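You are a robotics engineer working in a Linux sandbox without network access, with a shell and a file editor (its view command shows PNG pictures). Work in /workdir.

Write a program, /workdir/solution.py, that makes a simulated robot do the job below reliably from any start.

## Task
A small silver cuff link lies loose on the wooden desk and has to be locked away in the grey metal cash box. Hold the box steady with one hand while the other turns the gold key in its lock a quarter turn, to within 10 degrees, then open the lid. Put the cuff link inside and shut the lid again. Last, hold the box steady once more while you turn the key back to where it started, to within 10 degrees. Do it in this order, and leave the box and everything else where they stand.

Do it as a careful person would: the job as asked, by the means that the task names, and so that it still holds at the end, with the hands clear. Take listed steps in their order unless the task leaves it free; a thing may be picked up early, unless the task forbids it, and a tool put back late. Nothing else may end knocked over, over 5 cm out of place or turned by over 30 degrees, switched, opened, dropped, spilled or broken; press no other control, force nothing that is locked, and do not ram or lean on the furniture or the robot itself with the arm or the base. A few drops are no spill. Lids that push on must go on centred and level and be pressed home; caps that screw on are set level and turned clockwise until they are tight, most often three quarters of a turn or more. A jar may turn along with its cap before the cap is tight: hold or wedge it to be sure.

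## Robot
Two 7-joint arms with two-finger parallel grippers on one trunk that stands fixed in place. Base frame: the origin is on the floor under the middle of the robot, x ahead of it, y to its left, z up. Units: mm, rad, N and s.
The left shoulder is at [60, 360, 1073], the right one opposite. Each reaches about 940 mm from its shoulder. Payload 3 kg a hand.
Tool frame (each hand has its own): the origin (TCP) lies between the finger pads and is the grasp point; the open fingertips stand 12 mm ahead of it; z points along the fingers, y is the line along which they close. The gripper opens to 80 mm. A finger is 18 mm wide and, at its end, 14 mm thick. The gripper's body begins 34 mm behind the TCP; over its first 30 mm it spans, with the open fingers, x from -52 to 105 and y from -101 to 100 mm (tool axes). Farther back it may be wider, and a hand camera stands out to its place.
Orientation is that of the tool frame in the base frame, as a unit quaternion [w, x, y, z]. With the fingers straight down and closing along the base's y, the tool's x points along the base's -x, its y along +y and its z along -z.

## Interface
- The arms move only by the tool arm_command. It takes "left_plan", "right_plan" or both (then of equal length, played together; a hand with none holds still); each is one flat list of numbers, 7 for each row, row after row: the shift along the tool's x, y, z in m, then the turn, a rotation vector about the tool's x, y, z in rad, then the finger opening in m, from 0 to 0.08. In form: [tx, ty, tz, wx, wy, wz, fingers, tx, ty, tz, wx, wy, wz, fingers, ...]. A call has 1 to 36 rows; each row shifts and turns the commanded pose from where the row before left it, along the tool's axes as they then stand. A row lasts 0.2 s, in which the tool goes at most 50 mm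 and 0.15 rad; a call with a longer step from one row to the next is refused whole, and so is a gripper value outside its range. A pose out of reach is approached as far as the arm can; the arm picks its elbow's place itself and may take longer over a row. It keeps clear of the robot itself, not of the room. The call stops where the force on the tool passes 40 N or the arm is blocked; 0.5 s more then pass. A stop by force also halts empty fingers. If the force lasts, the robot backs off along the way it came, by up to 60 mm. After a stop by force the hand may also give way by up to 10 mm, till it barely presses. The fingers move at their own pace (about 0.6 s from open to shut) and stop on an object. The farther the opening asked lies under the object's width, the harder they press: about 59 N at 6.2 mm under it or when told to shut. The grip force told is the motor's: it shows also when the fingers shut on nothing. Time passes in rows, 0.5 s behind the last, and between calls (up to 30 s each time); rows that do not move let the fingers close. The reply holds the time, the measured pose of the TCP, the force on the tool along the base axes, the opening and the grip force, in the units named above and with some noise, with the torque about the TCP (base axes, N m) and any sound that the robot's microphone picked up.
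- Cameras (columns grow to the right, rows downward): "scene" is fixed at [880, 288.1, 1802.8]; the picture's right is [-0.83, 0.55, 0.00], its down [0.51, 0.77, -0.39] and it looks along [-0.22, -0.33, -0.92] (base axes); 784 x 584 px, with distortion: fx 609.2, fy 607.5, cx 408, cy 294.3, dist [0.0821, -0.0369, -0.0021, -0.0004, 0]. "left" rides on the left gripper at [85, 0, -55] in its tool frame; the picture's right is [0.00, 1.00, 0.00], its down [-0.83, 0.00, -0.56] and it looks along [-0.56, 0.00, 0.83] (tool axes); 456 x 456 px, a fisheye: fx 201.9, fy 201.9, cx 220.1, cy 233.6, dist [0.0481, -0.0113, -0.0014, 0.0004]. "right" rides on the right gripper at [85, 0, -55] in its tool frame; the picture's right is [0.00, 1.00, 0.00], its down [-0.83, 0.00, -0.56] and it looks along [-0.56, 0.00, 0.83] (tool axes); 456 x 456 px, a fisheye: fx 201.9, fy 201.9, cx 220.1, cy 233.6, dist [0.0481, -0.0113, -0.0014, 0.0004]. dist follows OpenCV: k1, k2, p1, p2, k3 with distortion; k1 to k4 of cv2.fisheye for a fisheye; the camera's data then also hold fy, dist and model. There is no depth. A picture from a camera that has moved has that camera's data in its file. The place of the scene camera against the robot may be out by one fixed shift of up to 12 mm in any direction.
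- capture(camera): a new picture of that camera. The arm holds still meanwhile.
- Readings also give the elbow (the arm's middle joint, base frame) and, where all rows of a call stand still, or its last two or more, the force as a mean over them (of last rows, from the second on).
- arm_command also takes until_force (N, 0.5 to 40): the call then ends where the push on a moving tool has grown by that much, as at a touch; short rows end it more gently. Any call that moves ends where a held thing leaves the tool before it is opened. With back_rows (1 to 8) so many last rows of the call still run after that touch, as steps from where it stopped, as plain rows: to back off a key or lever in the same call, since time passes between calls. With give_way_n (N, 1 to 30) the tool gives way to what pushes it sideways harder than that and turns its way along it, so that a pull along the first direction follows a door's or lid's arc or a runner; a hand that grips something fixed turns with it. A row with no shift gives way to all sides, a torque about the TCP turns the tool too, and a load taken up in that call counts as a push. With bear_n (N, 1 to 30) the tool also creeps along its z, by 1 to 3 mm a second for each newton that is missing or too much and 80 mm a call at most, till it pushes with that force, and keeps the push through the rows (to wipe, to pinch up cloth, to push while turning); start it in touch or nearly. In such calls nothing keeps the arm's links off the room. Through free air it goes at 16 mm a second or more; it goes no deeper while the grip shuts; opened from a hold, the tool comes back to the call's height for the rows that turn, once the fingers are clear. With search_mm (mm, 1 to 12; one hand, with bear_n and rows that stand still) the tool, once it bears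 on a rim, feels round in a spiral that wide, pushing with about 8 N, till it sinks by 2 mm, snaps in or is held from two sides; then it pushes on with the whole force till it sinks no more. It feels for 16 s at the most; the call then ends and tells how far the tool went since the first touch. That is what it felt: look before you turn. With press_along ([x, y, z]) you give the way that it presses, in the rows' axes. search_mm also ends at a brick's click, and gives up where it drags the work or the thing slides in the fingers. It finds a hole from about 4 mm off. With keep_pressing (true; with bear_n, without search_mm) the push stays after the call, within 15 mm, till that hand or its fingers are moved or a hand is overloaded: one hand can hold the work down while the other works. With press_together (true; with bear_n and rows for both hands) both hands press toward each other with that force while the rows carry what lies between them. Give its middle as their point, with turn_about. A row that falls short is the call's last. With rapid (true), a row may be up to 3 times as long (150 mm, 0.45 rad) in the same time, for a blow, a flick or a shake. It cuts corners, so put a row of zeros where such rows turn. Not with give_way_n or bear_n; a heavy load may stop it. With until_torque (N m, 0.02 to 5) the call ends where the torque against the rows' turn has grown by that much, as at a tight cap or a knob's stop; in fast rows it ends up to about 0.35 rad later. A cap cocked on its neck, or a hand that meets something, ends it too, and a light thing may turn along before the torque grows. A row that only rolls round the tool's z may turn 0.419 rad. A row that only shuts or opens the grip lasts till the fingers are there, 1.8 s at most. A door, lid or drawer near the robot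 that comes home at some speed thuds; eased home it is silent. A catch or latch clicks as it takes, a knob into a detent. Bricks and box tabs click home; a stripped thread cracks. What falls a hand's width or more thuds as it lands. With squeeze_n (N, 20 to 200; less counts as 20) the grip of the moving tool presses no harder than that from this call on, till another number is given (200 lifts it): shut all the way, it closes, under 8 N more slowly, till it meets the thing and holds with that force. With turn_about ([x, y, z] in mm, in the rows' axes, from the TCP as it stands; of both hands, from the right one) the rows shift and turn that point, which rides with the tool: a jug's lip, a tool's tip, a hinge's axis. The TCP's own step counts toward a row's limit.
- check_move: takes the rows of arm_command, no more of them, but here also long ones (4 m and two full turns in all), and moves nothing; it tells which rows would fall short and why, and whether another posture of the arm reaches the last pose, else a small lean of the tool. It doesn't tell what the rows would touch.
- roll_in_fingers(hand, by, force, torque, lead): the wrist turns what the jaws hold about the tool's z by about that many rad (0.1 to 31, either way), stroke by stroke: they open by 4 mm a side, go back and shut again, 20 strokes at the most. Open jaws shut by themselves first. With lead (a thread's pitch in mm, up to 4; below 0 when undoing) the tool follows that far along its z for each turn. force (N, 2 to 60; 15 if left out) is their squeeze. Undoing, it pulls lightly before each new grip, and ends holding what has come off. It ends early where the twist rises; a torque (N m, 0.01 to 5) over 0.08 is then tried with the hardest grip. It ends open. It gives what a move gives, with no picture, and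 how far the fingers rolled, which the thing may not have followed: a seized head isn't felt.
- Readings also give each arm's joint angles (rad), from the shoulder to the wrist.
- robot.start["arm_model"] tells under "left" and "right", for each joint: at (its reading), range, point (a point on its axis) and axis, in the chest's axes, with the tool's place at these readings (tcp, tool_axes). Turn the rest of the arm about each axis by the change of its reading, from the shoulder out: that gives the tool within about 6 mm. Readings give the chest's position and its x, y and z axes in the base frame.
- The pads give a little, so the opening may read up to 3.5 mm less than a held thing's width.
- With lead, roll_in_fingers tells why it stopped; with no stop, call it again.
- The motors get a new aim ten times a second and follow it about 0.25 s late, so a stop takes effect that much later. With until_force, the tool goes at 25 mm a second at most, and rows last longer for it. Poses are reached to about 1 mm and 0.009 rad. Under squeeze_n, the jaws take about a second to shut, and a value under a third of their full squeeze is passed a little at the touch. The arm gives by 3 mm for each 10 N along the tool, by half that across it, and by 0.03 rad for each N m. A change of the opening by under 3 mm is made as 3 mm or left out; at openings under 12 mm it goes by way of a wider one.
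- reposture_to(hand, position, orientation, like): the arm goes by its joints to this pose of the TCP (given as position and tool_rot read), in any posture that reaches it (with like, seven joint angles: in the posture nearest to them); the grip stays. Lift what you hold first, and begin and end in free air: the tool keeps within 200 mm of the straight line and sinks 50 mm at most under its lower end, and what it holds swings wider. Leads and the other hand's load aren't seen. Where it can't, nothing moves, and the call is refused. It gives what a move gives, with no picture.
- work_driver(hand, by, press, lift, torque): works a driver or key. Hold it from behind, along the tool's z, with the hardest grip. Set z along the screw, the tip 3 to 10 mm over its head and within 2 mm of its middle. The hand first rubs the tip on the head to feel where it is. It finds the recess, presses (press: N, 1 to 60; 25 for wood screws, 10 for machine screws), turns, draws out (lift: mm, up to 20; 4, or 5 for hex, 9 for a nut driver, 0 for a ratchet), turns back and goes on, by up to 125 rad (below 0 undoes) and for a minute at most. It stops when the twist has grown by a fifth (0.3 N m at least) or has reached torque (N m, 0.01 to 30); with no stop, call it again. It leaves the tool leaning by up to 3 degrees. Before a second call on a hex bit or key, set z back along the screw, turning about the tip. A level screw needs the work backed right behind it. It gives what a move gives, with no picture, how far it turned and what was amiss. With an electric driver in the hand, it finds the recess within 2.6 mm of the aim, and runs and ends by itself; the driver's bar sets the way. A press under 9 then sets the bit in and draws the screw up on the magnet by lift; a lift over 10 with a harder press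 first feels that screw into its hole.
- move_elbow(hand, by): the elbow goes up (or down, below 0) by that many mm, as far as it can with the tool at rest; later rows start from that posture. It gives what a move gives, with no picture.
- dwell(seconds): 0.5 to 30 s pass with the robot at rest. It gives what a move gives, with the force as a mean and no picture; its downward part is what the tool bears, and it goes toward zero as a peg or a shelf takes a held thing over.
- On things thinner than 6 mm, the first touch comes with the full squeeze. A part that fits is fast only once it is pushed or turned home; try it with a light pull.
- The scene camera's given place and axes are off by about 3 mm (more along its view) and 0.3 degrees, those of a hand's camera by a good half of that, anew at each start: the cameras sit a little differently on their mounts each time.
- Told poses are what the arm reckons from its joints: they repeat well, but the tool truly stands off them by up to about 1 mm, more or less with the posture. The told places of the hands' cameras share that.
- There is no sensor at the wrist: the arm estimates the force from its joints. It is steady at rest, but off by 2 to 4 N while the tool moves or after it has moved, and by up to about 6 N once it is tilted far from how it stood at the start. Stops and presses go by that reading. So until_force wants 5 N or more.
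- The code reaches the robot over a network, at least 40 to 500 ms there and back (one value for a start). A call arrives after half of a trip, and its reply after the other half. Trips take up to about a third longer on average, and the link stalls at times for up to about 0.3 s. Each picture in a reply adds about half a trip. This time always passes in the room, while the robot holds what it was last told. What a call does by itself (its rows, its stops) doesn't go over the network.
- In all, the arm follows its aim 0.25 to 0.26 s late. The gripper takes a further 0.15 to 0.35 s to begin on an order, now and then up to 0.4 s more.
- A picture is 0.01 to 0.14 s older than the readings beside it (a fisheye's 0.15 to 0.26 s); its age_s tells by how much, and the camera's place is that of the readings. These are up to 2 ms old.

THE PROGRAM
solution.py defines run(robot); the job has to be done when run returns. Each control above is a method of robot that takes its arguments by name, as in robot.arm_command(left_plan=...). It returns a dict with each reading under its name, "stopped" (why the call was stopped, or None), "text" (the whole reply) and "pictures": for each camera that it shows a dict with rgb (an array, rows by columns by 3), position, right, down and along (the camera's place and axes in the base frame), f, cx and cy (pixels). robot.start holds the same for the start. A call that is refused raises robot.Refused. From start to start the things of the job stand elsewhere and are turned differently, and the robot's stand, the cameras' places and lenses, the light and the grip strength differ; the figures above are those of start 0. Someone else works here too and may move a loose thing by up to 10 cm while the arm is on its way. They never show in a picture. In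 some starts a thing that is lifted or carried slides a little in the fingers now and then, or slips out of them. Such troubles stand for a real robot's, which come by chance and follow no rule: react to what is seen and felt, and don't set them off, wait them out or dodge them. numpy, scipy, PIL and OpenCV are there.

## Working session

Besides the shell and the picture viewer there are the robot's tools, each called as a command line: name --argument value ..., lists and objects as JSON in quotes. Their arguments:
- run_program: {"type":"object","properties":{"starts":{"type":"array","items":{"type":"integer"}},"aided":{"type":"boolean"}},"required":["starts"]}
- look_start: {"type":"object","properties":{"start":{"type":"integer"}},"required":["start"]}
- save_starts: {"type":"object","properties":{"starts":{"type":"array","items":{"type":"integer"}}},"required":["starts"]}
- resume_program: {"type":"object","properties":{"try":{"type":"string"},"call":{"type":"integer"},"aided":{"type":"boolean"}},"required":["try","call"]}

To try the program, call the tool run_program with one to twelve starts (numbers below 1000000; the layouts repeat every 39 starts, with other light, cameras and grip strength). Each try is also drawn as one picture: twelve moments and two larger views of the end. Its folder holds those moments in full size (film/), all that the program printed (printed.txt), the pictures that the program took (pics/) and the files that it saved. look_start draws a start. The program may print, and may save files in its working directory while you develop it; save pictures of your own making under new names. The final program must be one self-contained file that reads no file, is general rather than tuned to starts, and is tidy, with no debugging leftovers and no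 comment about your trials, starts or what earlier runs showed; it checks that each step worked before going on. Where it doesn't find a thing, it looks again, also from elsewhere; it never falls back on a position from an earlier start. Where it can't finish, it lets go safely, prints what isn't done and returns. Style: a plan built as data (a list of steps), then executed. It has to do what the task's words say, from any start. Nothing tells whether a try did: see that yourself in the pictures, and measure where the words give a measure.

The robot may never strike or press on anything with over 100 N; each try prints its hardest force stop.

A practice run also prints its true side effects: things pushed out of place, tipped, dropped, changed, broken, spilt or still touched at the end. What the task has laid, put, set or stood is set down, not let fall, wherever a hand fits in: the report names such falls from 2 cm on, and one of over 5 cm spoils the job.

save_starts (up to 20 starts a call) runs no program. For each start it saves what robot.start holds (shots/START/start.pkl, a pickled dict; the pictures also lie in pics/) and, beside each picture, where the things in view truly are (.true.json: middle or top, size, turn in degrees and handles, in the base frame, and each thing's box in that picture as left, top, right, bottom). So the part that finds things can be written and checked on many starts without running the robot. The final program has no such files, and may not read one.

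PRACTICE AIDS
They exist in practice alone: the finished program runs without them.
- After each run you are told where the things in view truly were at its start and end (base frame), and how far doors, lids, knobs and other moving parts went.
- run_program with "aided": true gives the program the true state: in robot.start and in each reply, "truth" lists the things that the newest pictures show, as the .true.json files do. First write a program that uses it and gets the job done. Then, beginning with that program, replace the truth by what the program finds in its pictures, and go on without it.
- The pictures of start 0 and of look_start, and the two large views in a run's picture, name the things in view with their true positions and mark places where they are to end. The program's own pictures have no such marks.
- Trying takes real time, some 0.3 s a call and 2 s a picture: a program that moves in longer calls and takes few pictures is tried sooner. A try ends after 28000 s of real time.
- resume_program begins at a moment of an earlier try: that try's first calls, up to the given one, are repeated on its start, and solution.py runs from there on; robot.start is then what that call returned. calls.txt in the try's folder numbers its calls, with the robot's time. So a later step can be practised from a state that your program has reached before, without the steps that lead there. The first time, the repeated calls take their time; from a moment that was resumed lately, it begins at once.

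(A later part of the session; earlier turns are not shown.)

```bash
cd /workdir; cat src/a_geom.py src/b_robot.py src/c_box.py
```

```text
import collections
import functools
import itertools

import cv2
import numpy as np
from scipy import ndimage
from scipy.spatial.transform import Rotation

HANDS = ("left", "right")
OTHER = dict(zip(HANDS, HANDS[::-1]))
EX, EY, EZ = np.eye(3)


# ---------------------------------------------------------------- geometry

def unit(v):
    v = np.asarray(v, float)
    return v / np.linalg.norm(v, axis=-1, keepdims=True)


def turn(axis, degrees):
    """Rotation matrix about an axis, or several for several angles."""
    return Rotation.from_rotvec(np.multiply.outer(np.radians(degrees), unit(axis))).as_matrix()


def pose(position=(0, 0, 0), axes=np.eye(3)):
    """A 4 x 4 pose, or an array of them."""
    out = np.zeros((*np.broadcast_shapes(np.shape(position)[:-1], axes.shape[:-2]), 4, 4))
    out[..., :3, :3], out[..., :3, 3], out[..., 3, 3] = axes, position, 1
    return out


def pointing(z, x):
    """Axes with the given z, and with x as near to the given one as may be."""
    z = unit(z)
    x = unit(x - z * np.dot(x, z))
    return np.column_stack([x, np.cross(z, x), z])


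def shifted(frame, by):
    return pose(frame[..., :3, 3] + by, frame[..., :3, :3])


def carry(frame, points):
    """Points of a frame, told in its parent's axes."""
    return np.asarray(points, float) @ frame[:3, :3].T + frame[:3, 3]


def inverse(frame):
    return pose(-frame[:3, :3].T @ frame[:3, 3], frame[:3, :3].T)


def between(a, b, step, radians):
    """Poses from a (left out) to b, at most a step and an angle apart."""
    shift = b[:3, 3] - a[:3, 3]
    spin = Rotation.from_matrix(a[:3, :3].T @ b[:3, :3]).as_rotvec()
    n = max(1, int(np.ceil(max(np.linalg.norm(shift) / step, np.linalg.norm(spin) / radians))))
    return [pose(a[:3, 3] + shift * k, a[:3, :3] @ Rotation.from_rotvec(spin * k).as_matrix())
            for k in np.arange(1, n + 1) / n]


def along(poses, step, radians):
    """The same for a whole path."""
    return [p for a, b in zip(poses, poses[1:]) for p in between(a, b, step, radians)]


def block(frame, low, high, rounding=0.0):
    """A solid: a cuboid with rounded edges, between two corners given in a frame."""
    low, high = np.asarray(low, float), np.asarray(high, float)
    return carry(frame, (low + high) / 2), frame[:3, :3], (high - low) / 2 - rounding, rounding


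def ball(centre, radius):
    return np.asarray(centre, float), np.eye(3), np.zeros(3), radius


def distance(points, solids):
    """Signed distance from each point to the nearest solid."""
    points = np.asarray(points, np.float32)
    flat = points.reshape(-1, 3).T
    best = np.full(flat.shape[1], 1e4, np.float32)
    for centre, axes, half, rounding in solids:
        d = np.abs(np.float32(axes.T) @ flat - np.float32(axes.T @ centre)[:, None]) - np.float32(half)[:, None]
        inside = np.minimum(d.max(0), 0)
        np.maximum(d, 0, out=d)
        np.minimum(best, np.sqrt((d * d).sum(0)) + inside - np.float32(rounding), out=best)
    return best.reshape(points.shape[:-1])


# ---------------------------------------------------------------- the robot's body

FINGER_TIP = 12.0       # the fingers end this far ahead of the TCP
FINGER_THICK = 14.0
FINGER_WIDE = 18.0
WIDE_OPEN = 80.0
LENS = np.array([85.0, 0.0, -55.0])
LENS_AXES = np.array([[0, 1, 0], [-0.827, 0, -0.562], [-0.562, 0, 0.827]]).T


def outline(corners, step):
    """Points along a closed polygon."""
    corners = np.asarray(corners, float)
    return np.vstack([np.linspace(a, b, int(np.linalg.norm(b - a) / step) + 1, endpoint=False)
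                      for a, b in zip(corners, np.roll(corners, -1, 0))])


def ring(x0, x1, y0, y1, z, step):
    return outline([(x0, y0, z), (x1, y0, z), (x1, y1, z), (x0, y1, z)], step)


PALM = np.vstack([
    ring(-17, 17, -94, 94, -34, 14), ring(-20, 20, -101, 101, -44, 20), ring(-26, 26, -102, 102, -62, 30),
    ring(-32, 32, -104, 104, -85, 30), ring(-28, 28, -104, 104, -118, 45),
    ring(-52, -27, -17, 17, -43, 14), ring(-52, -27, -17, 17, -78, 26),
    outline([(92, -18, -45), (106, -18, -57), (106, 18, -57), (92, 18, -45)], 14),
    ring(72, 94, -18, 18, -76, 25), [(73, -18, -56), (73, 18, -56), (55, 0, -74)]])
FINGER = np.vstack([ring(-9, 9, 0, 14, 12, 5), ring(-9, 9, 0, 14, 4, 10), ring(-9, 9, 0, 14, -4, 10),
                    ring(-10, 10, 12, 20, -13, 11), ring(-11, 11, 10, 26, -22, 12)])


def finger_points(opening):
    one = FINGER + EY * opening / 2
    return np.vstack([one, one * [1, -1, 1]])


def hand_points(opening):
    return np.vstack([finger_points(opening), PALM])


WRIST, WRIST_RADIUS = np.array([(0, 0, -140), (0, 0, -185), (0, 0, -220), (0, 0, -248)], float), 52
HULL = np.vstack([finger_points(0)[::3], finger_points(WIDE_OPEN)[::3], PALM[::2]])


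def hand_solids(tool, opening):
    wide = opening / 2 + 26
    return [block(tool, (-11, -wide, -34), (11, wide, 12)), block(tool, (-32, -104, -118), (32, 104, -34), 8),
            block(tool, (-52, -18, -90), (106, 18, -43))]


class Arm:
    """Kinematics of one arm, for many postures at once."""

    STRAIGHT = 0.55     # the elbow is kept bent by at least this much
    EASY = np.array([0.3, 0.5, 0.0, 1.5, 0.0, 0.9, -0.8])
    STIFF = np.array([0.5, 0.3, 1.0, 0.0, 0.6, 0.3, 0.05])
    SWEEP = np.array([1, 1, 1, 1, 0.6, 0.6, 0.3])      # how far the hand moves with each joint, roughly
    RADII = np.array([80, 78, 68, 62, 58, 56, 58, 58, 50, 50, 50, 46, 30])

    def __init__(self, start, hand):
        model = start["arm_model"][hand]
        chest = pose(start["chest position"], np.array(start["chest axes"], float).T)
        self.at = np.array(model["at"], float)
        self.axes = unit(np.array(model["axis"], float) @ chest[:3, :3].T)
        self.points = carry(chest, model["point"])
        self.tool = chest @ pose(model["tcp"], np.array(model["tool_axes"], float).T)
        self.low, self.high = np.array(model["range"], float).T
        self.low[3] = self.STRAIGHT
        self.shoulder = self.points[0]
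        elbow, wrist = self.points[3], self.points[4]
        forearm = unit(self.axes[4] * np.sign(self.axes[4] @ (wrist - elbow)))
        side = -1 if hand == "left" else 1
        cheek = side * self.axes[5]
        # balls that cover the arm: (the joint that carries the ball, its centre)
        self.balls = [(2, (self.points[2] + self.shoulder) / 2), (3, elbow), (3, wrist - 330 * forearm),
                      (4, wrist - 240 * forearm), (4, wrist - 160 * forearm + 45 * cheek),
                      (4, wrist - 80 * forearm + 75 * cheek), (4, wrist + 75 * cheek), (5, wrist)]
        self.balls += [(6, centre) for centre in carry(self.tool, WRIST)]
        self.balls += [(6, carry(self.tool, (-48, -48 * side, -130)))]

    def chain(self, q):
        """Each joint's motion from the model's posture: rotations and shifts, summed from the shoulder out."""
        spin, shift, out = np.eye(3), np.zeros(3), []
        for i, angle in enumerate((q - self.at).T):
            k = np.cross(np.eye(3), self.axes[i])
            r = np.eye(3) + np.sin(angle)[:, None, None] * k + (1 - np.cos(angle))[:, None, None] * (k @ k)
            shift = shift + (spin @ (self.points[i] - r @ self.points[i])[..., None])[..., 0]
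            spin = spin @ r
            out.append((spin, shift))
        return out

    def forward(self, q):
        """Tool positions, tool axes and Jacobians (m and rad)."""
        chain = self.chain(q)
        spin, shift = chain[-1]
        tcp = spin @ self.tool[:3, 3] + shift
        axes = np.stack([s @ a for (s, _), a in zip(chain, self.axes)], 1)
        points = np.stack([s @ p + t for (s, t), p in zip(chain, self.points)], 1)
        jacobian = np.concatenate([np.cross(axes, (tcp[:, None] - points) / 1000), axes], 2)
        return tcp, spin @ self.tool[:3, :3], jacobian.transpose(0, 2, 1)

    def tool_at(self, q):
        tcp, axes, _ = self.forward(q[None])
        return pose(tcp[0], axes[0])

    def centres(self, q):
        chain = self.chain(q)
        return np.stack([chain[j][0] @ p + chain[j][1] for j, p in self.balls], 1)

    def solids(self, q, tool, opening):
        return [ball(c, r) for c, r in zip(self.centres(np.array([q]))[0], self.RADII)] + hand_solids(tool, opening)

    def descend(self, goals, q, rounds, ease):
        """Damped least squares toward the goals; returns the postures and whether each got there."""
        low, high = self.low + 0.06, self.high - 0.06
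        weight = np.array([1, 1, 1, 0.3, 0.3, 0.3])
        for i in range(rounds + 1):
            tcp, axes, jacobian = self.forward(q)
            spin = Rotation.from_matrix(goals[:, :3, :3] @ axes.transpose(0, 2, 1)).as_rotvec()
            error = np.hstack([(goals[:, :3, 3] - tcp) / 1000, spin]) * weight
            if i == rounds:
                return q, np.linalg.norm(error, axis=1) < 1e-3
            jacobian = jacobian * weight[:, None]
            push = (jacobian.transpose(0, 2, 1) @ error[..., None])[..., 0]
            free = ~(((q <= low) & (push < 0)) | ((q >= high) & (push > 0)))
            jacobian = jacobian * free[:, None, :]
            pull = self.STIFF * (self.EASY - q) + 3 * (np.clip(q, low + 0.4, high - 0.4) - q)
            pull = pull * free * (ease if i < rounds - 6 else 0)
            error = error - (jacobian @ pull[..., None])[..., 0]
            gram = jacobian @ jacobian.transpose(0, 2, 1) + 1e-4 * np.eye(6)
            step = pull + (jacobian.transpose(0, 2, 1) @ np.linalg.solve(gram, error[..., None]))[..., 0]
            q = np.clip(q + step / np.maximum(1, np.abs(step).max(1, keepdims=True) / 0.4), low, high)

    def strain(self, q):
        """How awkward postures are: far from the easy one, near a joint's end, or with elbow or wrist straight."""
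        room = np.minimum(q - self.low, self.high - q)
        room[..., 5] = np.minimum(room[..., 5], np.abs(q[..., 5]))
        return 0.1 * (self.STIFF * (q - self.EASY) ** 2).sum(-1) + 10 * (np.maximum(0.4 - room, 0) ** 2).sum(-1)

    def in_reach(self, goals):
        """A quick test that rules out poses whose wrist would be too far from the shoulder."""
        centre = carry(inverse(self.tool), self.points[4])
        offset = self.shoulder - goals[..., :3, 3] - goals[..., :3, 2] * centre[2]
        axial = (offset * goals[..., :3, 2]).sum(-1)
        radial = np.sqrt(np.maximum((offset ** 2).sum(-1) - axial ** 2, 0)) - np.hypot(*centre[:2])
        longest = np.linalg.norm(np.diff(self.points[[0, 3, 4]], axis=0), axis=1).sum()
        return np.hypot(axial, radial) < longest - 2

    def solve(self, goals):
        """The easiest posture for each goal, and whether there is one."""
        seeds = np.tile(self.EASY, (3, 1))
        seeds[:, 6] += [-2.0, 0.0, 2.0]
        q, ok = self.descend(np.repeat(goals, 3, 0), np.tile(seeds, (len(goals), 1)), 30, 0.2)
        pick = np.where(ok, self.strain(q), np.inf).reshape(-1, 3).argmin(1) + 3 * np.arange(len(goals))
        return q[pick], ok[pick]

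    def follow(self, paths, q):
        """Postures along paths (path, pose) when each begins in posture q, and whether the whole path is reached."""
        out, good = [], np.ones(len(paths), bool)
        for k in range(paths.shape[1]):
            q, ok = self.descend(paths[:, k], q, 10, 0.1)
            out.append(q)
            good &= ok
        return np.stack(out, 1), good


# ---------------------------------------------------------------- the cash box
# Box frame: the origin is on the desk under the box's middle, x points out of the front, z up.

FRONT, SIDE, RIM, TOP = 81.0, 125.0, 53.0, 83.5
HINGE = np.array([-88.0, 0.0, 54.0])
TAB_LOW, TAB_HIGH = np.array([FRONT, -35.0, 56.0]), np.array([90.0, 35.0, 65.0])
BAR_HALF, BAR_LONG, BAR_TOP = 4.0, 54.0, 92.0
KEY = np.array([98.0, 0.0, 33.0])       # the middle of the key's round bow
BOW, BOW_THICK = 11.0, 2.7
LID_FALLS, LID_LEANS, LID_STOP = 70.0, 92.0, 105.0      # by its weight it falls shut, or leans back on its stop
WALL = 4.5
HALF_TURN = pose(axes=turn(EZ, 180))


def lid_frame(angle):
    """The lid in the box frame."""
    axes = turn(-EY, angle)
    return pose(HINGE - axes @ HINGE, axes)


def key_way(angle):
    """The direction from the key's axis, by the angle from upright in the unlocking sense."""
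    angle = np.radians(angle)
    return np.stack([0 * angle, np.sin(angle), np.cos(angle)], -1)


def body_solids(box):
    return [block(box, (-FRONT, -SIDE, -10), (FRONT, SIDE, RIM), 3), block(box, (FRONT, -10, 23), (85, 10, 43))]


def lid_solids(box, angle):
    lid = box @ lid_frame(angle)
    return [block(lid, (-FRONT, -SIDE, RIM + 1), (FRONT, SIDE, TOP), 5), block(lid, TAB_LOW, TAB_HIGH),
            block(lid, (-BAR_HALF, -BAR_LONG, TOP - 5), (BAR_HALF, BAR_LONG, BAR_TOP), 3)]


def box_solids(box, angle=0.0):
    return body_solids(box) + lid_solids(box, angle) + [ball(carry(box, KEY), BOW)]


def desk_solid(box):
    return block(box, (-2000, -2000, -500), (2000, 2000, 0))


# There is no room above the desk to roll a hand through a quarter turn, so the key is turned in strokes:
# a pinch that rolls as far as it can, or a flat side of one finger pressed on the rim of the bow.
# A stroke has tool poses in the box frame and the key's angle after it. A pinch also has its rolls; a press has
# the normal of the pressing face and the direction of its force.

Stroke = collections.namedtuple("Stroke", "kinds path cost end rolls push aim", defaults=[None] * 3)

PINCH_OPEN = 34.0
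HARDEST_PRESS, BOX_SLIDES = 36.0, 19.0      # the held box slides from this level push at the key on
FINGER_FACES = [("end", EZ, (0, 47, 12)), ("back", EY, (0, 54, 6)), ("pad", -EY, (0, 40, 6)),
                ("flank", EX, (9, 47, 6)), ("flank", -EX, (-9, 47, 6))]       # name, normal and middle


def pinch_tool(roll, lean, flip, back=0.0):
    """The tool with its pads at the key's bow: rolled about the key's axis and leaning away from the box."""
    axes = turn(-EX, roll) @ turn(EY, lean) @ pointing(-EZ, flip * EX)
    return pose(KEY + 3 * EX - (4 + back) * axes[:, 2], axes)


def pinch_strokes(angle, goal):
    """Pinches that bring the key on. The jaws hold the bow by its rim, or they turn it flat between them."""
    sense, rolls, found = np.sign(goal - angle), range(-40, 41, 5), []
    for lean, flip in itertools.product(range(10, 61, 5), (-1, 1)):
        at = {roll: (pinch_tool(roll, lean, flip), pinch_tool(roll, lean, flip, 45)) for roll in rolls}
        for first, last in itertools.product(rolls, rolls):
            span, skew = sense * (last - first), (sense * (angle - first) - 85) % 180 + 85
            end = angle + sense * (span + (180 - skew) * (skew >= 135))
            slips = skew < 112 and skew - span < 78
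            if span < 0 or skew > 186 or slips or sense * (end - angle) < 8 or (span and sense * (end - goal) > 10):
                continue
            cost = max(115 - skew, 0) / 7 + 0.5 if skew < 135 else (180 - skew) / 120
            found.append(Stroke(["rim" if skew < 135 else "flat"], [*at[first][::-1], *at[last]], cost, end,
                                (first, last, lean, flip)))
    return found


def rim_point(angle, push):
    """The point of the bow that a flat face meets first."""
    normal = key_way(angle + 90)
    return KEY - BOW * unit(push - normal * (push @ normal)) - BOW_THICK / 2 * normal * np.sign(push @ normal)


def press_aim(angle, sense, push):
    """The direction within a finger's friction that turns the key hardest before the box slides; and that torque."""
    aims = turn(EX, np.arange(-15, 16, 3)) @ push
    sliding = np.hypot(*aims.T[:2]) + np.where(aims[:, 2] > 0, 0.8, 0.48) * aims[:, 2]
    forces = BOX_SLIDES / np.maximum(sliding, BOX_SLIDES / HARDEST_PRESS)
    torques = sense * forces * np.cross(aims, rim_point(angle, push) - KEY)[:, 0] / 1000
    return aims[torques.argmax()], torques.max()


def press_strokes(angle, goal, thorough):
    """Presses that bring the key on: the bow turns until it lies nearly flat on the finger, or meets its flare.

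    The thorough choice has finer steps, and also presses that turn only an easy key.
    """
    sense, found = np.sign(goal - angle), []
    aheads = (15, *range(18, 61, 3)) if thorough else (20, 25, 30, 35, 42, 50)
    tilts = (-16, -8, 0, 6, 13, 20, 28) if thorough else (-6, 0, 4, 8, 13)
    for ahead, side, tilt in itertools.product(aheads, (90, 270), tilts):
        push = key_way(angle + sense * ahead + side) * np.cos(np.radians(tilt)) - EX * np.sin(np.radians(tilt))
        rim, (aim, torque) = rim_point(angle, push), press_aim(angle, sense, push)
        begin = rim + max(4.5 - abs(tilt) / 6, 2) * unit(EX - push * push[0])
        cost = 1 + (max(0.37 - torque, 0) / 0.06) ** 2 + (max(ahead - 30, 0) / 16) ** 2 + (tilt / 16) ** 2
        spins = turn(push, np.arange(0, 360, 5 if thorough else 10)) @ pointing(push, EX)
        for (face, normal, middle), mirror in itertools.product(FINGER_FACES[:5 if thorough else 3], (1, -1)):
            axes = spins @ pointing(normal * [1, mirror, 1], np.roll(normal, 1)).T
            axes = axes[axes[:, 2, 2] < -0.1]
            gains = ahead - 9 - abs(tilt) / 12 - 22 * (face == "back") * (axes[..., 2] @ (rim - KEY) / BOW).clip(0)
            touch = pose(begin - axes @ np.multiply(middle, [1, mirror, 1]), axes)
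            near, pressed = shifted(touch, -5 * push), shifted(touch, ((KEY - begin) @ push + 1) * push)
            away = near @ pose(-45 * EZ)
            kinds = ["press", (face, side), *(limit for limit in (25, 35, 50) if ahead > limit), *["tilted"] * (tilt > 10)]
            found += [Stroke(kinds, path, cost, angle + sense * gain, push=push, aim=aim)
                      for path, gain in zip(np.stack([away, near, pressed, away], 1), gains) if gain > 4]
    return found


# The lid is swung by its handle, with the hand turning along, or by the two ends of its tab, which can pivot
# between the pads. Short of where it would tip back, it can also rest by its tab on one fingertip.
# A swing has a tool pose for each of the lid's angles and, for a grip, the width of what is held and the squeeze.

Swing = collections.namedtuple("Swing", "path cost angles width squeeze")

HANDLE_OPEN = 36.0


def handle_swings(widest):
    angles, found = np.linspace(0, min(widest, LID_LEANS), 8), []
    for y, tilt, flip in itertools.product((-32, 0, 32), range(-50, 51, 10), (-1, 1)):
        axes = turn(EX, tilt) @ pointing(-EZ, flip * EY)
        grip = pose((0, y - 8 * axes[1, 2], TOP + 1 - (finger_points(0) @ axes[2]).min()), axes)
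        path = [lid_frame(angle) @ grip for angle in angles]
        found.append(Swing([path[0] @ pose(-45 * EZ), *path, path[-1] @ pose(-50 * (widest == LID_STOP) * EZ)],
                           (tilt / 45) ** 2, angles, 2 * BAR_HALF, 200))
    return found


def tab_swings(widest):
    """The pivot lies near that corner of the pads which would else run into the lid's front."""
    angles, found = np.linspace(0, min(widest, LID_STOP - 1), 10), []
    for first, last, flip in itertools.product(range(5, 66, 10), range(-85, 46, 10), (-1, 1)):
        turns = np.array([turn(-EY, pitch) @ pointing(-EX, flip * EZ) for pitch in np.linspace(first, last, len(angles))])
        pivots = np.array([(x, 0, FINGER_TIP - 3.5) for x in range(-6, 7)])
        reaches = [-((FINGER - pivot) @ turns[:, 0].T).min() for pivot in pivots]
        pivot, reach = pivots[np.argmin(reaches)], min(reaches)
        if reach < 7:
            middle = np.array([FRONT + 0.5 + max(reach, 4.5), 0, (TAB_LOW[2] + TAB_HIGH[2]) / 2])
            path = [lid_frame(angle) @ pose(middle - axes @ pivot, axes) for angle, axes in zip(angles, turns)]
            away = shifted(path[-1], 40 * (widest == LID_STOP) * lid_frame(widest)[:3, 0])
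            cost = 0.7 + max(reach - 4.5, 0) + ((first - last) / 70) ** 2
            found.append(Swing([path[0] @ pose(-45 * EZ), *path, away], cost, angles, 2 * TAB_HIGH[1], 25))
    return found


def hook_swings(widest):
    """The lower finger of the open hand reaches under the tab, beside the key, as far as the lid's front."""
    angles, found = np.linspace(-1.5, widest, 9), []
    for side, first, last, slant, flip in itertools.product(
            (-1, 1), (18, 28, 40), (-45, -25, -5, 15), range(-45, 46, 15), (-1, 1)):
        path = []
        for angle in angles:
            pitch, aside = (np.interp(angle, (6, widest), ends) for ends in ((first, last), (slant / 2, slant)))
            axes = turn(-EY, pitch) @ turn(EZ, aside) @ pointing(-EX, flip * EY)
            pad = np.array([(x, -np.sign(axes[2, 1]) * WIDE_OPEN / 2, FINGER_TIP) for x in (-9, 9)]) @ axes.T
            under = np.array([FRONT + 1, 22 * side, TAB_LOW[2] - 8 * np.tan(np.radians(max(pitch, 0)))])
            path.append(lid_frame(angle) @ pose(under - (pad[:, 0].min(), pad[:, 1].mean(), pad[:, 2].min()), axes))
        cost = 3 + (slant / 40) ** 2 + ((first - 25) / 30) ** 2 + (last / 45) ** 2
        found.append(Swing([path[0] @ pose(-45 * EZ), *path, path[-1]], cost, angles, None, None))
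    return found


# ---------------------------------------------------------------- the cuff link

LINK_GRIP = 20.0        # the TCP's height over the surface on which the link stands
LINK_OPEN, LINK_FREE = 46.0, 30.0


def downward_axes(headings, tilts):
    """Tool axes that point down: all headings, upright and tilted to every side."""
    leans = [np.eye(3)] + [turn(turn(EZ, side) @ EX, tilt) for tilt in tilts for side in range(0, 360, 45)]
    return np.array([lean @ turn(EZ, heading) @ pointing(-EZ, EX) for lean in leans for heading in headings])


@functools.cache
def link_places():
    """Paths in the box frame that set the link down inside, and their costs."""
    points, paths, costs = hand_points(LINK_FREE), [], []
    spots = np.array([(x, y, WALL + LINK_GRIP) for x in (-40, -20, 0, 25, 48, 58) for y in (-92, -65, -30, 0, 30, 65, 92)])
    for axes in downward_axes(range(0, 360, 15), (12, 24, 34, 45)):
        cloud = points @ axes.T + spots[:, None]
        inside = (np.abs(cloud[..., :2]) < [FRONT - 9, SIDE - 9]).all(2)
        for spot, lift in zip(spots, (np.where(inside, WALL + 2, RIM + 3) - cloud[..., 2]).max(1).clip(0)):
            if lift < 22:
                paths.append([pose(spot + 70 * EZ, axes), pose(spot + lift * EZ, axes)])
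                costs.append((lift / 7) ** 2 + lift / 6 + 6 * (1 + axes[2, 2]) + (spot[0] / 70) ** 2 + (spot[1] / 130) ** 2)
    return np.array(paths), np.array(costs)
```

```bash
cd /workdir; cat src/d_hands.py src/e_plan.py
```

```text
# ---------------------------------------------------------------- moving

class Trouble(Exception):
    """A step that did not work."""


class Hands:
    """The robot's commands and its latest readings, in poses of the base frame."""

    def __init__(self, robot):
        self.robot, self.now = robot, robot.start
        self.arms = {hand: Arm(robot.start, hand) for hand in HANDS}
        self.asked = {hand: min(self.width(hand), WIDE_OPEN) for hand in HANDS}

    def tool(self, hand):
        w, *xyz = self.now[hand + "_tool_rot"]
        return pose(self.now[hand + "_position"], Rotation.from_quat([*xyz, w]).as_matrix())

    def joints(self, hand):
        return np.array(self.now[hand + "_joint angles"], float)

    def force(self, hand):
        return np.array(self.now[hand + "_contact_force"], float)

    def width(self, hand):
        return float(self.now[hand + "_grip_width"])

    def solids(self, hand):
        return self.arms[hand].solids(self.joints(hand), self.tool(hand), self.width(hand))

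    def send(self, hand, steps, **options):
        """Runs steps (shift and turn in the tool's axes) and tells why they were stopped, if they were."""
        rows = [[*(step[:3] / 1000), *step[3:], self.asked[hand] / 1000] for step in np.asarray(steps, float)]
        for first in range(0, len(rows), 36):
            plan = [float(value) for row in rows[first:first + 36] for value in row]
            self.now = self.robot.arm_command(**{hand + "_plan": plan}, **options)
            if self.now["stopped"]:
                return self.now["stopped"]
        return None

    def move(self, hand, poses, step=10.0, radians=0.08, **options):
        """Follows poses in straight rows."""
        path = [self.tool(hand)]
        path += along(path + list(poses), step, radians)
        moves = [inverse(a) @ b for a, b in zip(path, path[1:])]
        return self.send(hand, [[*m[:3, 3], *Rotation.from_matrix(m[:3, :3]).as_rotvec()] for m in moves], **options)

    def nudge(self, hand, shift, step=10.0, **options):
        return self.move(hand, [shifted(self.tool(hand), shift)], step, **options)

    def rest(self, hand, rows=2, **options):
        return self.send(hand, np.zeros((rows, 6)), **options)

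    def grip(self, hand, opening, squeeze=200):
        self.asked[hand] = float(opening)
        self.rest(hand, 3, squeeze_n=squeeze)
        return self.width(hand)

    def bear(self, hand, force, zero, rounds=12):
        """Makes the hand push with a force; zero is the reading in free air. The arm is a soft spring."""
        for _ in range(rounds):
            missing = force - (zero - self.force(hand))
            if np.linalg.norm(missing) < 2.5:
                return True
            self.nudge(hand, 0.38 * missing / max(1, np.linalg.norm(missing) / 12), 2.5)
        return False

    def reposture(self, hand, tool, posture):
        x, y, z, w = Rotation.from_matrix(tool[:3, :3]).as_quat()
        self.now = self.robot.reposture_to(hand=hand, position=tool[:3, 3].tolist(), like=posture.tolist(),
                                           orientation=[float(w), float(x), float(y), float(z)])
        return self.now["stopped"]


# ---------------------------------------------------------------- choosing how to stand

Way = collections.namedtuple("Way", "cost hand path postures opening detail")


def penalty(gap, want):
    """A cost that grows as a gap falls short of the wanted one."""
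    return (np.maximum(want - gap, 0) / want) ** 2


def hand_gap(paths, opening, solids, points=None):
    """The least gap between the hand and some solids, for each path of tool poses."""
    points = hand_points(opening) if points is None else points
    cloud = points @ paths[..., :3, :3].swapaxes(-1, -2) + paths[..., None, :3, 3]
    gaps = solids(cloud) if callable(solids) else distance(cloud, solids)
    return gaps.reshape(len(paths), -1).min(1)


class Planner:
    """Finds postures that reach, and that keep clear of the box, the desk, the room and the other arm."""

    def __init__(self, arms, room):
        self.arms, self.room = arms, room
        self.shunned = collections.defaultdict(list)    # for each hand, postures that it could not get to

    def ways(self, hand, paths, opening, costs, details, solids, most=250):
        """Those paths that an arm can follow, the best first."""
        arm = self.arms[hand]
        keep = np.flatnonzero(arm.in_reach(paths).all(1))
        if len(keep):
            gap = hand_gap(paths[keep], opening, self.room)
            costs = np.array(costs, float)
            costs[keep] += 2 * penalty(gap, 32) + 12 * penalty(gap, 20)
            keep = keep[gap > 4]
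            keep = keep[np.argsort(costs[keep])][:most]
        if not len(keep):
            return []
        first, ok = arm.solve(paths[keep, 0])
        postures, good = arm.follow(paths[keep], first)
        centres = arm.centres(postures.reshape(-1, 7))
        to_room = (self.room(centres) - arm.RADII).reshape(len(keep), -1).min(1)
        to_box = (distance(centres, solids) - arm.RADII).reshape(len(keep), -1).min(1)
        costs = costs[keep] + arm.strain(postures).max(1) + 3 * penalty(to_room, 35) + 2 * penalty(to_box, 20)
        good &= ok & (to_room > 4) & (to_box > 4)
        for posture in self.shunned[hand]:
            good &= apart(first, posture) > 0.25
        return [Way(costs[i], hand, paths[keep[i]], postures[i], opening, details[keep[i]])
                for i in np.argsort(costs) if good[i]]

    def occupied(self, way, poses):
        return [s for k in poses for s in self.arms[way.hand].solids(way.postures[k], way.path[k], way.opening)]

    def beside(self, way, poses, hand, paths, opening, costs, solids):
        """The cheapest way for a hand that keeps clear of the other hand, at some poses of that one's way."""
        keep = np.flatnonzero(self.arms[hand].in_reach(paths).all(1))
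        if not len(keep):
            return None
        busy = self.occupied(way, poses)
        gaps = np.minimum(hand_gap(paths[keep], opening, busy, hand_points(opening)[::2]),
                          hand_gap(paths[keep], opening, busy, WRIST) - WRIST_RADIUS)
        keep, gaps = keep[gaps > 10], gaps[gaps > 10]
        found = self.ways(hand, paths[keep], opening, costs[keep] + 3 * penalty(gaps, 28), keep, solids + busy, 60)
        return found[0] if found else None

    @staticmethod
    def best_pair(ways, partner, tries=14):
        """The way that is cheapest together with its partner. Ways very like one that was tried are passed over."""
        best, tried = (np.inf, None, None), []
        for way in sorted(ways, key=lambda way: way.cost):
            if len(tried) >= tries * (1 if best[1] else 3):
                break
            if any(np.abs(way.postures[[0, -1]] - postures).max() < 0.16 for postures in tried):
                continue
            tried.append(way.postures[[0, -1]])
            other = partner(way) if way.cost + 1 < best[0] else None
            if other and way.cost + other.cost < best[0]:
                best = (way.cost + other.cost, way, other)
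        return best

    @staticmethod
    @functools.cache
    def holds():
        """Paths in the box frame that press both open fingertips on the lid, and their costs.

        The push at the key tends to swing the box round the holding fingers, the less so the nearer they are to it.
        So the hand leans a little, to bear more on the finger that is in front.
        """
        turns = [turn(EY, 2.5) @ turn(EZ, heading) @ turn(EY, tilt) @ pointing(-EZ, EX)
                 for heading in range(0, 360, 15) for tilt in (-45, -30, -15, 0, 15)]
        tips = finger_points(WIDE_OPEN)
        touches = np.array([pose((x, y, TOP - (tips @ axes[2]).min()), axes)
                            for axes in turns for x in (-25, 0, 25) for y in range(-80, 81, 20)])
        here = np.eye(4)
        feet = np.einsum("nij,kj->nki", touches[:, :3], [(0, 47, 12, 1), (0, -47, 12, 1)])
        clear = (np.abs(feet[..., :2]) < [FRONT - 16, SIDE - 20]).all((1, 2))
        clear &= hand_gap(touches[:, None], WIDE_OPEN, box_solids(here), PALM) > 8
        clear &= hand_gap(touches[:, None], WIDE_OPEN, lid_solids(here, 0)[2:], tips) > 6
        touches = touches[clear]
        costs = (60 - touches[:, 0, 3]) / 35 + np.abs(touches[:, 1, 3]) / 400 + 1 + touches[:, 2, 2]
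        return np.stack([touches @ pose(-60 * EZ), touches], 1), costs

    def key_ways(self, hand, box, strokes, opening, goal, sense, failed):
        """Ways to make one of the strokes: the more progress the better, and rather not of a kind that has failed."""
        if not strokes:
            return []
        paths = np.array([s.path for s in strokes])
        keep = np.flatnonzero(self.arms[hand].in_reach(box @ paths).all(1))
        if not len(keep):
            return []
        here = np.eye(4)
        gaps = hand_gap(paths[keep, 1:3], opening, body_solids(here) + lid_solids(here, 0) + [desk_solid(here)])
        keep, gaps = keep[gaps > 2.5], gaps[gaps > 2.5]
        left = np.array([sense * (goal - strokes[i].end) + 4 for i in keep])
        costs = np.array([strokes[i].cost + 2 * sum(map(failed.count, strokes[i].kinds)) for i in keep])
        costs += 4 * penalty(gaps, 7) + np.where(left > 0, 1 + left / 9, 0)
        return self.ways(hand, box @ paths[keep], opening, costs, [strokes[i] for i in keep],
                         box_solids(box) + [desk_solid(box)])

    def key(self, box, angle, goal, keep=None, failed=()):
        """The way for the next stroke at the key, and the way for the hand that steadies the box meanwhile."""
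        sense, (holds, costs), best = np.sign(goal - angle), self.holds(), (np.inf, None, None)
        for thorough in (False, True):
            kinds = [(press_strokes(angle, goal, thorough), WIDE_OPEN), (pinch_strokes(angle, goal), PINCH_OPEN)]
            for hand, other in (HANDS, HANDS[::-1]):
                ways = [way for kind in kinds for way in self.key_ways(hand, box, *kind, goal, sense, failed)]
                same = keep is not None and keep.hand == other and np.arange(len(holds)) == keep.detail
                pair = self.best_pair(ways, lambda way: self.beside(
                    way, range(4), other, box @ holds, WIDE_OPEN, costs - 0.7 * same, box_solids(box)))
                best = min(best, pair, key=lambda pair: pair[0])
            if best[1] and best[1].detail.cost < 3.5 and not failed:
                break
        return best[1:]

    def lid_ways(self, hand, box, widest):
        """Ways to swing the lid open so far."""
        here, found = np.eye(4), []
        kinds = [(handle_swings, HANDLE_OPEN), (tab_swings, WIDE_OPEN), (hook_swings, WIDE_OPEN)]
        for kind, opening in kinds[:3 if widest < LID_FALLS else 2]:
            swings = kind(widest)
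            paths = np.array([s.path for s in swings])
            gaps = np.min([hand_gap(paths[:, k + 1, None], opening, box_solids(here, angle) + [desk_solid(here)], PALM)
                           for k, angle in enumerate(swings[0].angles)], 0)
            keep = np.flatnonzero(gaps > 4)
            costs = np.array([s.cost for s in swings]) + 3 * penalty(gaps, 12)
            found += self.ways(hand, box @ paths[keep], opening, costs[keep], [swings[i] for i in keep],
                               box_solids(box) + [desk_solid(box)])
        return sorted(found, key=lambda way: way.cost)

    def lid_and_link(self, box, spots):
        """A way to open the lid, its angle then, a way to set the link down inside, and the spot to take it from.

        The lid is laid back on its stop if an arm can do that; else one hand holds it up for the other.
        Of the spots, those near the first are preferred.
        """
        paths, costs = link_places()
        best = (np.inf, None, None, None, None)
        for angle, dislike in ((LID_STOP, 0), (82, 1.5), (69, 2), (57, 5)):
            if best[0] < dislike + 5:
                break
            solids = box_solids(box, angle)
            gaps = hand_gap(box @ paths, LINK_FREE, lid_solids(box, angle), HULL)
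            free, price = box @ paths[gaps > 6], (costs + 3 * penalty(gaps, 25))[gaps > 6]
            swings = {hand: self.lid_ways(hand, box, angle) for hand in HANDS}
            for carrier in HANDS:
                if angle == LID_STOP:
                    places = self.ways(carrier, free, LINK_FREE, price, price, solids)
                    cost, swing, place = self.best_pair(sum(swings.values(), []) if places else [], lambda _: places[0])
                else:
                    cost, swing, place = self.best_pair(swings[OTHER[carrier]], lambda way: self.beside(
                        way, [-1], carrier, free, LINK_FREE, price, solids), 60)
                for spot in spots:
                    total = cost + dislike + np.linalg.norm(spot - spots[0]) / 150
                    if total + 1.5 < best[0]:
                        busy = self.occupied(swing, [-1]) if angle < LID_STOP else []
                        haul = self.carry_link(place, spot, box, solids + busy)
                        if haul and total + haul.cost / 2 < best[0]:
                            best = (total + haul.cost / 2, swing, angle, place, spot)
        return best[1:]

    def desk_place(self, hand, spot, solids):
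        """A way to set the link down on the desk."""
        paths = np.array([[pose(spot + (LINK_GRIP + up) * EZ, axes) for up in (30, 0)]
                          for axes in downward_axes(range(0, 360, 30), (18,))])
        costs = 20 * (1 + paths[:, 0, 2, 2]) + 9 * penalty(hand_gap(paths, LINK_OPEN, solids), 30)
        found = self.ways(hand, paths, LINK_FREE, costs, costs, solids)
        return found[0] if found else None

    def carry_link(self, place, spot, box, solids):
        """A way to take the link from a spot and bring it to its place: short, low, and straight if the lid allows."""
        above, share = place.path[0], np.linspace(0, 1, 15)
        first, last = spot + (LINK_GRIP + 14) * EZ, above[:3, 3]
        corners = [carry(box, turn(EZ, heading) @ EX * far) for heading in range(0, 360, 20) for far in (230, 300)]
        tracks, lengths = [], []
        for corner, rise, top in itertools.product([(first + last) / 2, *corners], (0, 0.25, 0.5, 0.7), (0, 80, 170)):
            ends = np.array([first, corner, last])[:, :2]
            run = np.cumsum([0, *np.linalg.norm(np.diff(ends, axis=0), axis=1)])
            height = np.interp(share, (rise, rise + 0.2, 0.92, 1), (first[2], last[2] + top, last[2] + top, last[2]))
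            tracks.append(np.column_stack([np.interp(share * run[2], run, line) for line in ends.T] + [height]))
            lengths.append((4 * run[2] - 3 * np.linalg.norm(ends[2] - ends[0])) / 300 + (height - first[2]).mean() / 40)
        tracks = np.array(tracks)
        clear = distance(tracks[:, 2:], solids).min(1) > 28
        lengths += 5 * (1 - self.room.margin(tracks) / 40).clip(0, 2).mean(1)
        tracks, lengths = tracks[clear], lengths[clear]
        grips = np.array([[pose(spot + LINK_GRIP * EZ - back * axes[:, 2], axes) for back in (55, 0)]
                          for axes in downward_axes(range(0, 360, 30), (18, 36))])
        gaps = hand_gap(grips, LINK_OPEN, solids)
        free = (gaps > 5) & (hand_gap(grips, LINK_OPEN, [desk_solid(box)]) > 2.5)
        spins = Rotation.from_matrix(grips[:, 1, :3, :3].swapaxes(1, 2) @ above[:3, :3]).as_rotvec()
        costs = np.linalg.norm(spins, axis=1) + 20 * (1 + grips[:, 1, 2, 2]) + 3 * penalty(gaps, 15)
        picks = self.ways(place.hand, grips[free], LINK_OPEN, costs[free], spins[free], solids)[:30]
        options = sorted(itertools.product(picks, (0, 0.3), range(len(tracks))),
                         key=lambda option: option[0].cost + option[1] + lengths[option[2]])
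        cloud = np.vstack([HULL, [(0, 0, LINK_GRIP)]])
        for begin in range(0, min(len(options), 12000), 600):
            paths, costs = [], []
            for pick, wait, k in options[begin:begin + 600]:
                spin = pick.detail * np.interp(share, (wait, 0.8), (0, 1))[:, None]
                turns = pick.path[1, :3, :3] @ Rotation.from_rotvec(spin).as_matrix()
                paths.append([*pick.path, *map(pose, tracks[k], turns), place.path[1]])
                costs.append(pick.cost + lengths[k])
            paths = np.array(paths)
            gaps = hand_gap(paths[:, 3:-2], LINK_OPEN, solids, cloud)
            costs = np.array(costs) + 3 * penalty(gaps, 20)
            found = self.ways(place.hand, paths[gaps > 8], LINK_OPEN, costs[gaps > 8], gaps[gaps > 8], solids, 60)
            if found:
                return found[0]
        return None

    def look(self, hand, target, toward, far, solids, within):
        """A way to put a hand's camera at about that distance from a target, on the side that is given."""
        sides = np.array([turn(EZ, heading) @ turn(EY, -height) @ EX
                          for height in (25, 40, 55, 70, 85) for heading in range(0, 360, 20 if height < 80 else 90)])
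        off = np.degrees(np.arccos(np.clip(sides @ unit(toward), -1, 1)))
        paths, costs = [], []
        for side, miss in zip(sides[off < within], off[off < within]):
            hidden = distance(target + np.arange(30, far, 8)[:, None] * side, solids).min() < 6
            for spin, scale, aim in itertools.product(range(0, 360, 30), (1, 1.3), (0, 25)):
                axes = turn(side, spin) @ pointing(-side, EZ + EX) @ turn(EX, -aim) @ LENS_AXES.T
                paths.append([pose(target + scale * far * side - axes @ LENS, axes)])
                costs.append((2 * miss / within) ** 2 + 3 * (scale - 1) + aim / 50 + 5 * hidden)
        paths = np.array(paths)
        gaps = hand_gap(paths, WIDE_OPEN, solids, HULL)
        keep = gaps > 18
        found = self.ways(hand, paths[keep], WIDE_OPEN, (costs + 3 * penalty(gaps, 50))[keep], gaps[keep], solids, 100)
        return found[0] if found else None

    def gaps(self, hand, postures, solids):
        """The least gap between an arm and everything else, in each posture."""
        arm = self.arms[hand]
        tcp, axes, _ = arm.forward(postures)
        cloud = np.concatenate([HULL @ axes.swapaxes(1, 2) + tcp[:, None], arm.centres(postures)], 1)
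        radii = np.concatenate([np.zeros(len(HULL)), arm.RADII])
        return (np.minimum(distance(cloud, solids), self.room(cloud)) - radii).min(1)

    def route(self, hand, start, goal, solids):
        """Postures that lead through free air from one posture to another, as roomily as may be; or None."""
        ends = np.array([start, goal])
        at_ends = self.gaps(hand, ends, solids) - 2

        def free(postures, wanted):
            near_ends = (at_ends + (wanted - 8) * apart(postures[..., None, :], ends)).min(-1)
            gaps = self.gaps(hand, postures.reshape(-1, 7), solids).reshape(near_ends.shape)
            return gaps > np.minimum(wanted, near_ends)

        for wanted, rounds in ((45, 6), (28, 10), (16, 20), (8, 30)):
            chain = explore(self.arms[hand], ends, functools.partial(free, wanted=wanted), rounds)
            if chain:
                return straighten(chain, functools.partial(free, wanted=wanted))
        return None


def apart(a, b):
    return np.abs((a - b) * Arm.SWEEP).max(-1)


def advance(roots, aims, free):
    """How far each posture gets toward its aim in a short free leg."""
    steps = (aims - roots) / np.maximum(apart(aims, roots) / 0.3, 1)[:, None]
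    legs = roots[:, None] + steps[:, None] * np.arange(11)[:, None] / 10
    return legs[np.arange(len(roots)), np.cumprod(free(legs[:, 1:]), 1).sum(1)]


def explore(arm, ends, free, rounds, count=24):
    """A chain of free legs between two postures, or None: a tree of chains grows from each till they meet."""
    trees, random = [[[q]] for q in ends], np.random.default_rng(rounds)
    for side in [1, 0] * rounds:
        tips, rivals = (np.array([chain[-1] for chain in trees[k]]) for k in (side, 1 - side))
        picks = np.int32(len(tips) * random.random(count) ** 0.5)
        tcp, axes, _ = arm.forward(tips[picks])
        shifts = random.normal(size=tcp.shape) + 2 * random.random((count, 1)) * (EZ - EX / 2 - axes[..., 2])
        aims = arm.descend(np.array(list(map(pose, tcp + 90 * unit(shifts), axes))), tips[picks], 7, 0)[0]
        aims[::3] = (tips[picks] + random.normal(size=aims.shape) / 3 / arm.SWEEP)[::3]
        chains, aims, nearest = [trees[side][i] for i in picks], aims.clip(arm.low + 0.06, arm.high - 0.06), None
        while chains:
            roots = np.array([chain[-1] for chain in chains])
            reached = advance(roots, aims, free)
            met = np.flatnonzero(apart(reached, aims) < 1e-6)
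            if nearest is not None and len(met):
                return (chains[met[0]] + trees[1 - side][nearest[met[0]]][::-1])[::1 - 2 * side]
            moved = np.flatnonzero(apart(reached, roots) > 0.05)
            chains = [chains[i] + [reached[i]] for i in moved]
            trees[side] += chains
            nearest = np.abs((reached[moved, None] - rivals) * arm.SWEEP).sum(2).argmin(1)
            aims = rivals[nearest]
    return None


def straighten(chain, free):
    """The same chain with the postures left out that can be passed by."""
    route, at = chain[:1], 0
    while at < len(chain) - 1:
        at = next((k for k in range(len(chain) - 1, at + 1, -1)
                   if free(np.linspace(route[-1], chain[k], int(apart(route[-1], chain[k]) / 0.03) + 3)).all()), at + 1)
        route.append(chain[at])
    return route
```

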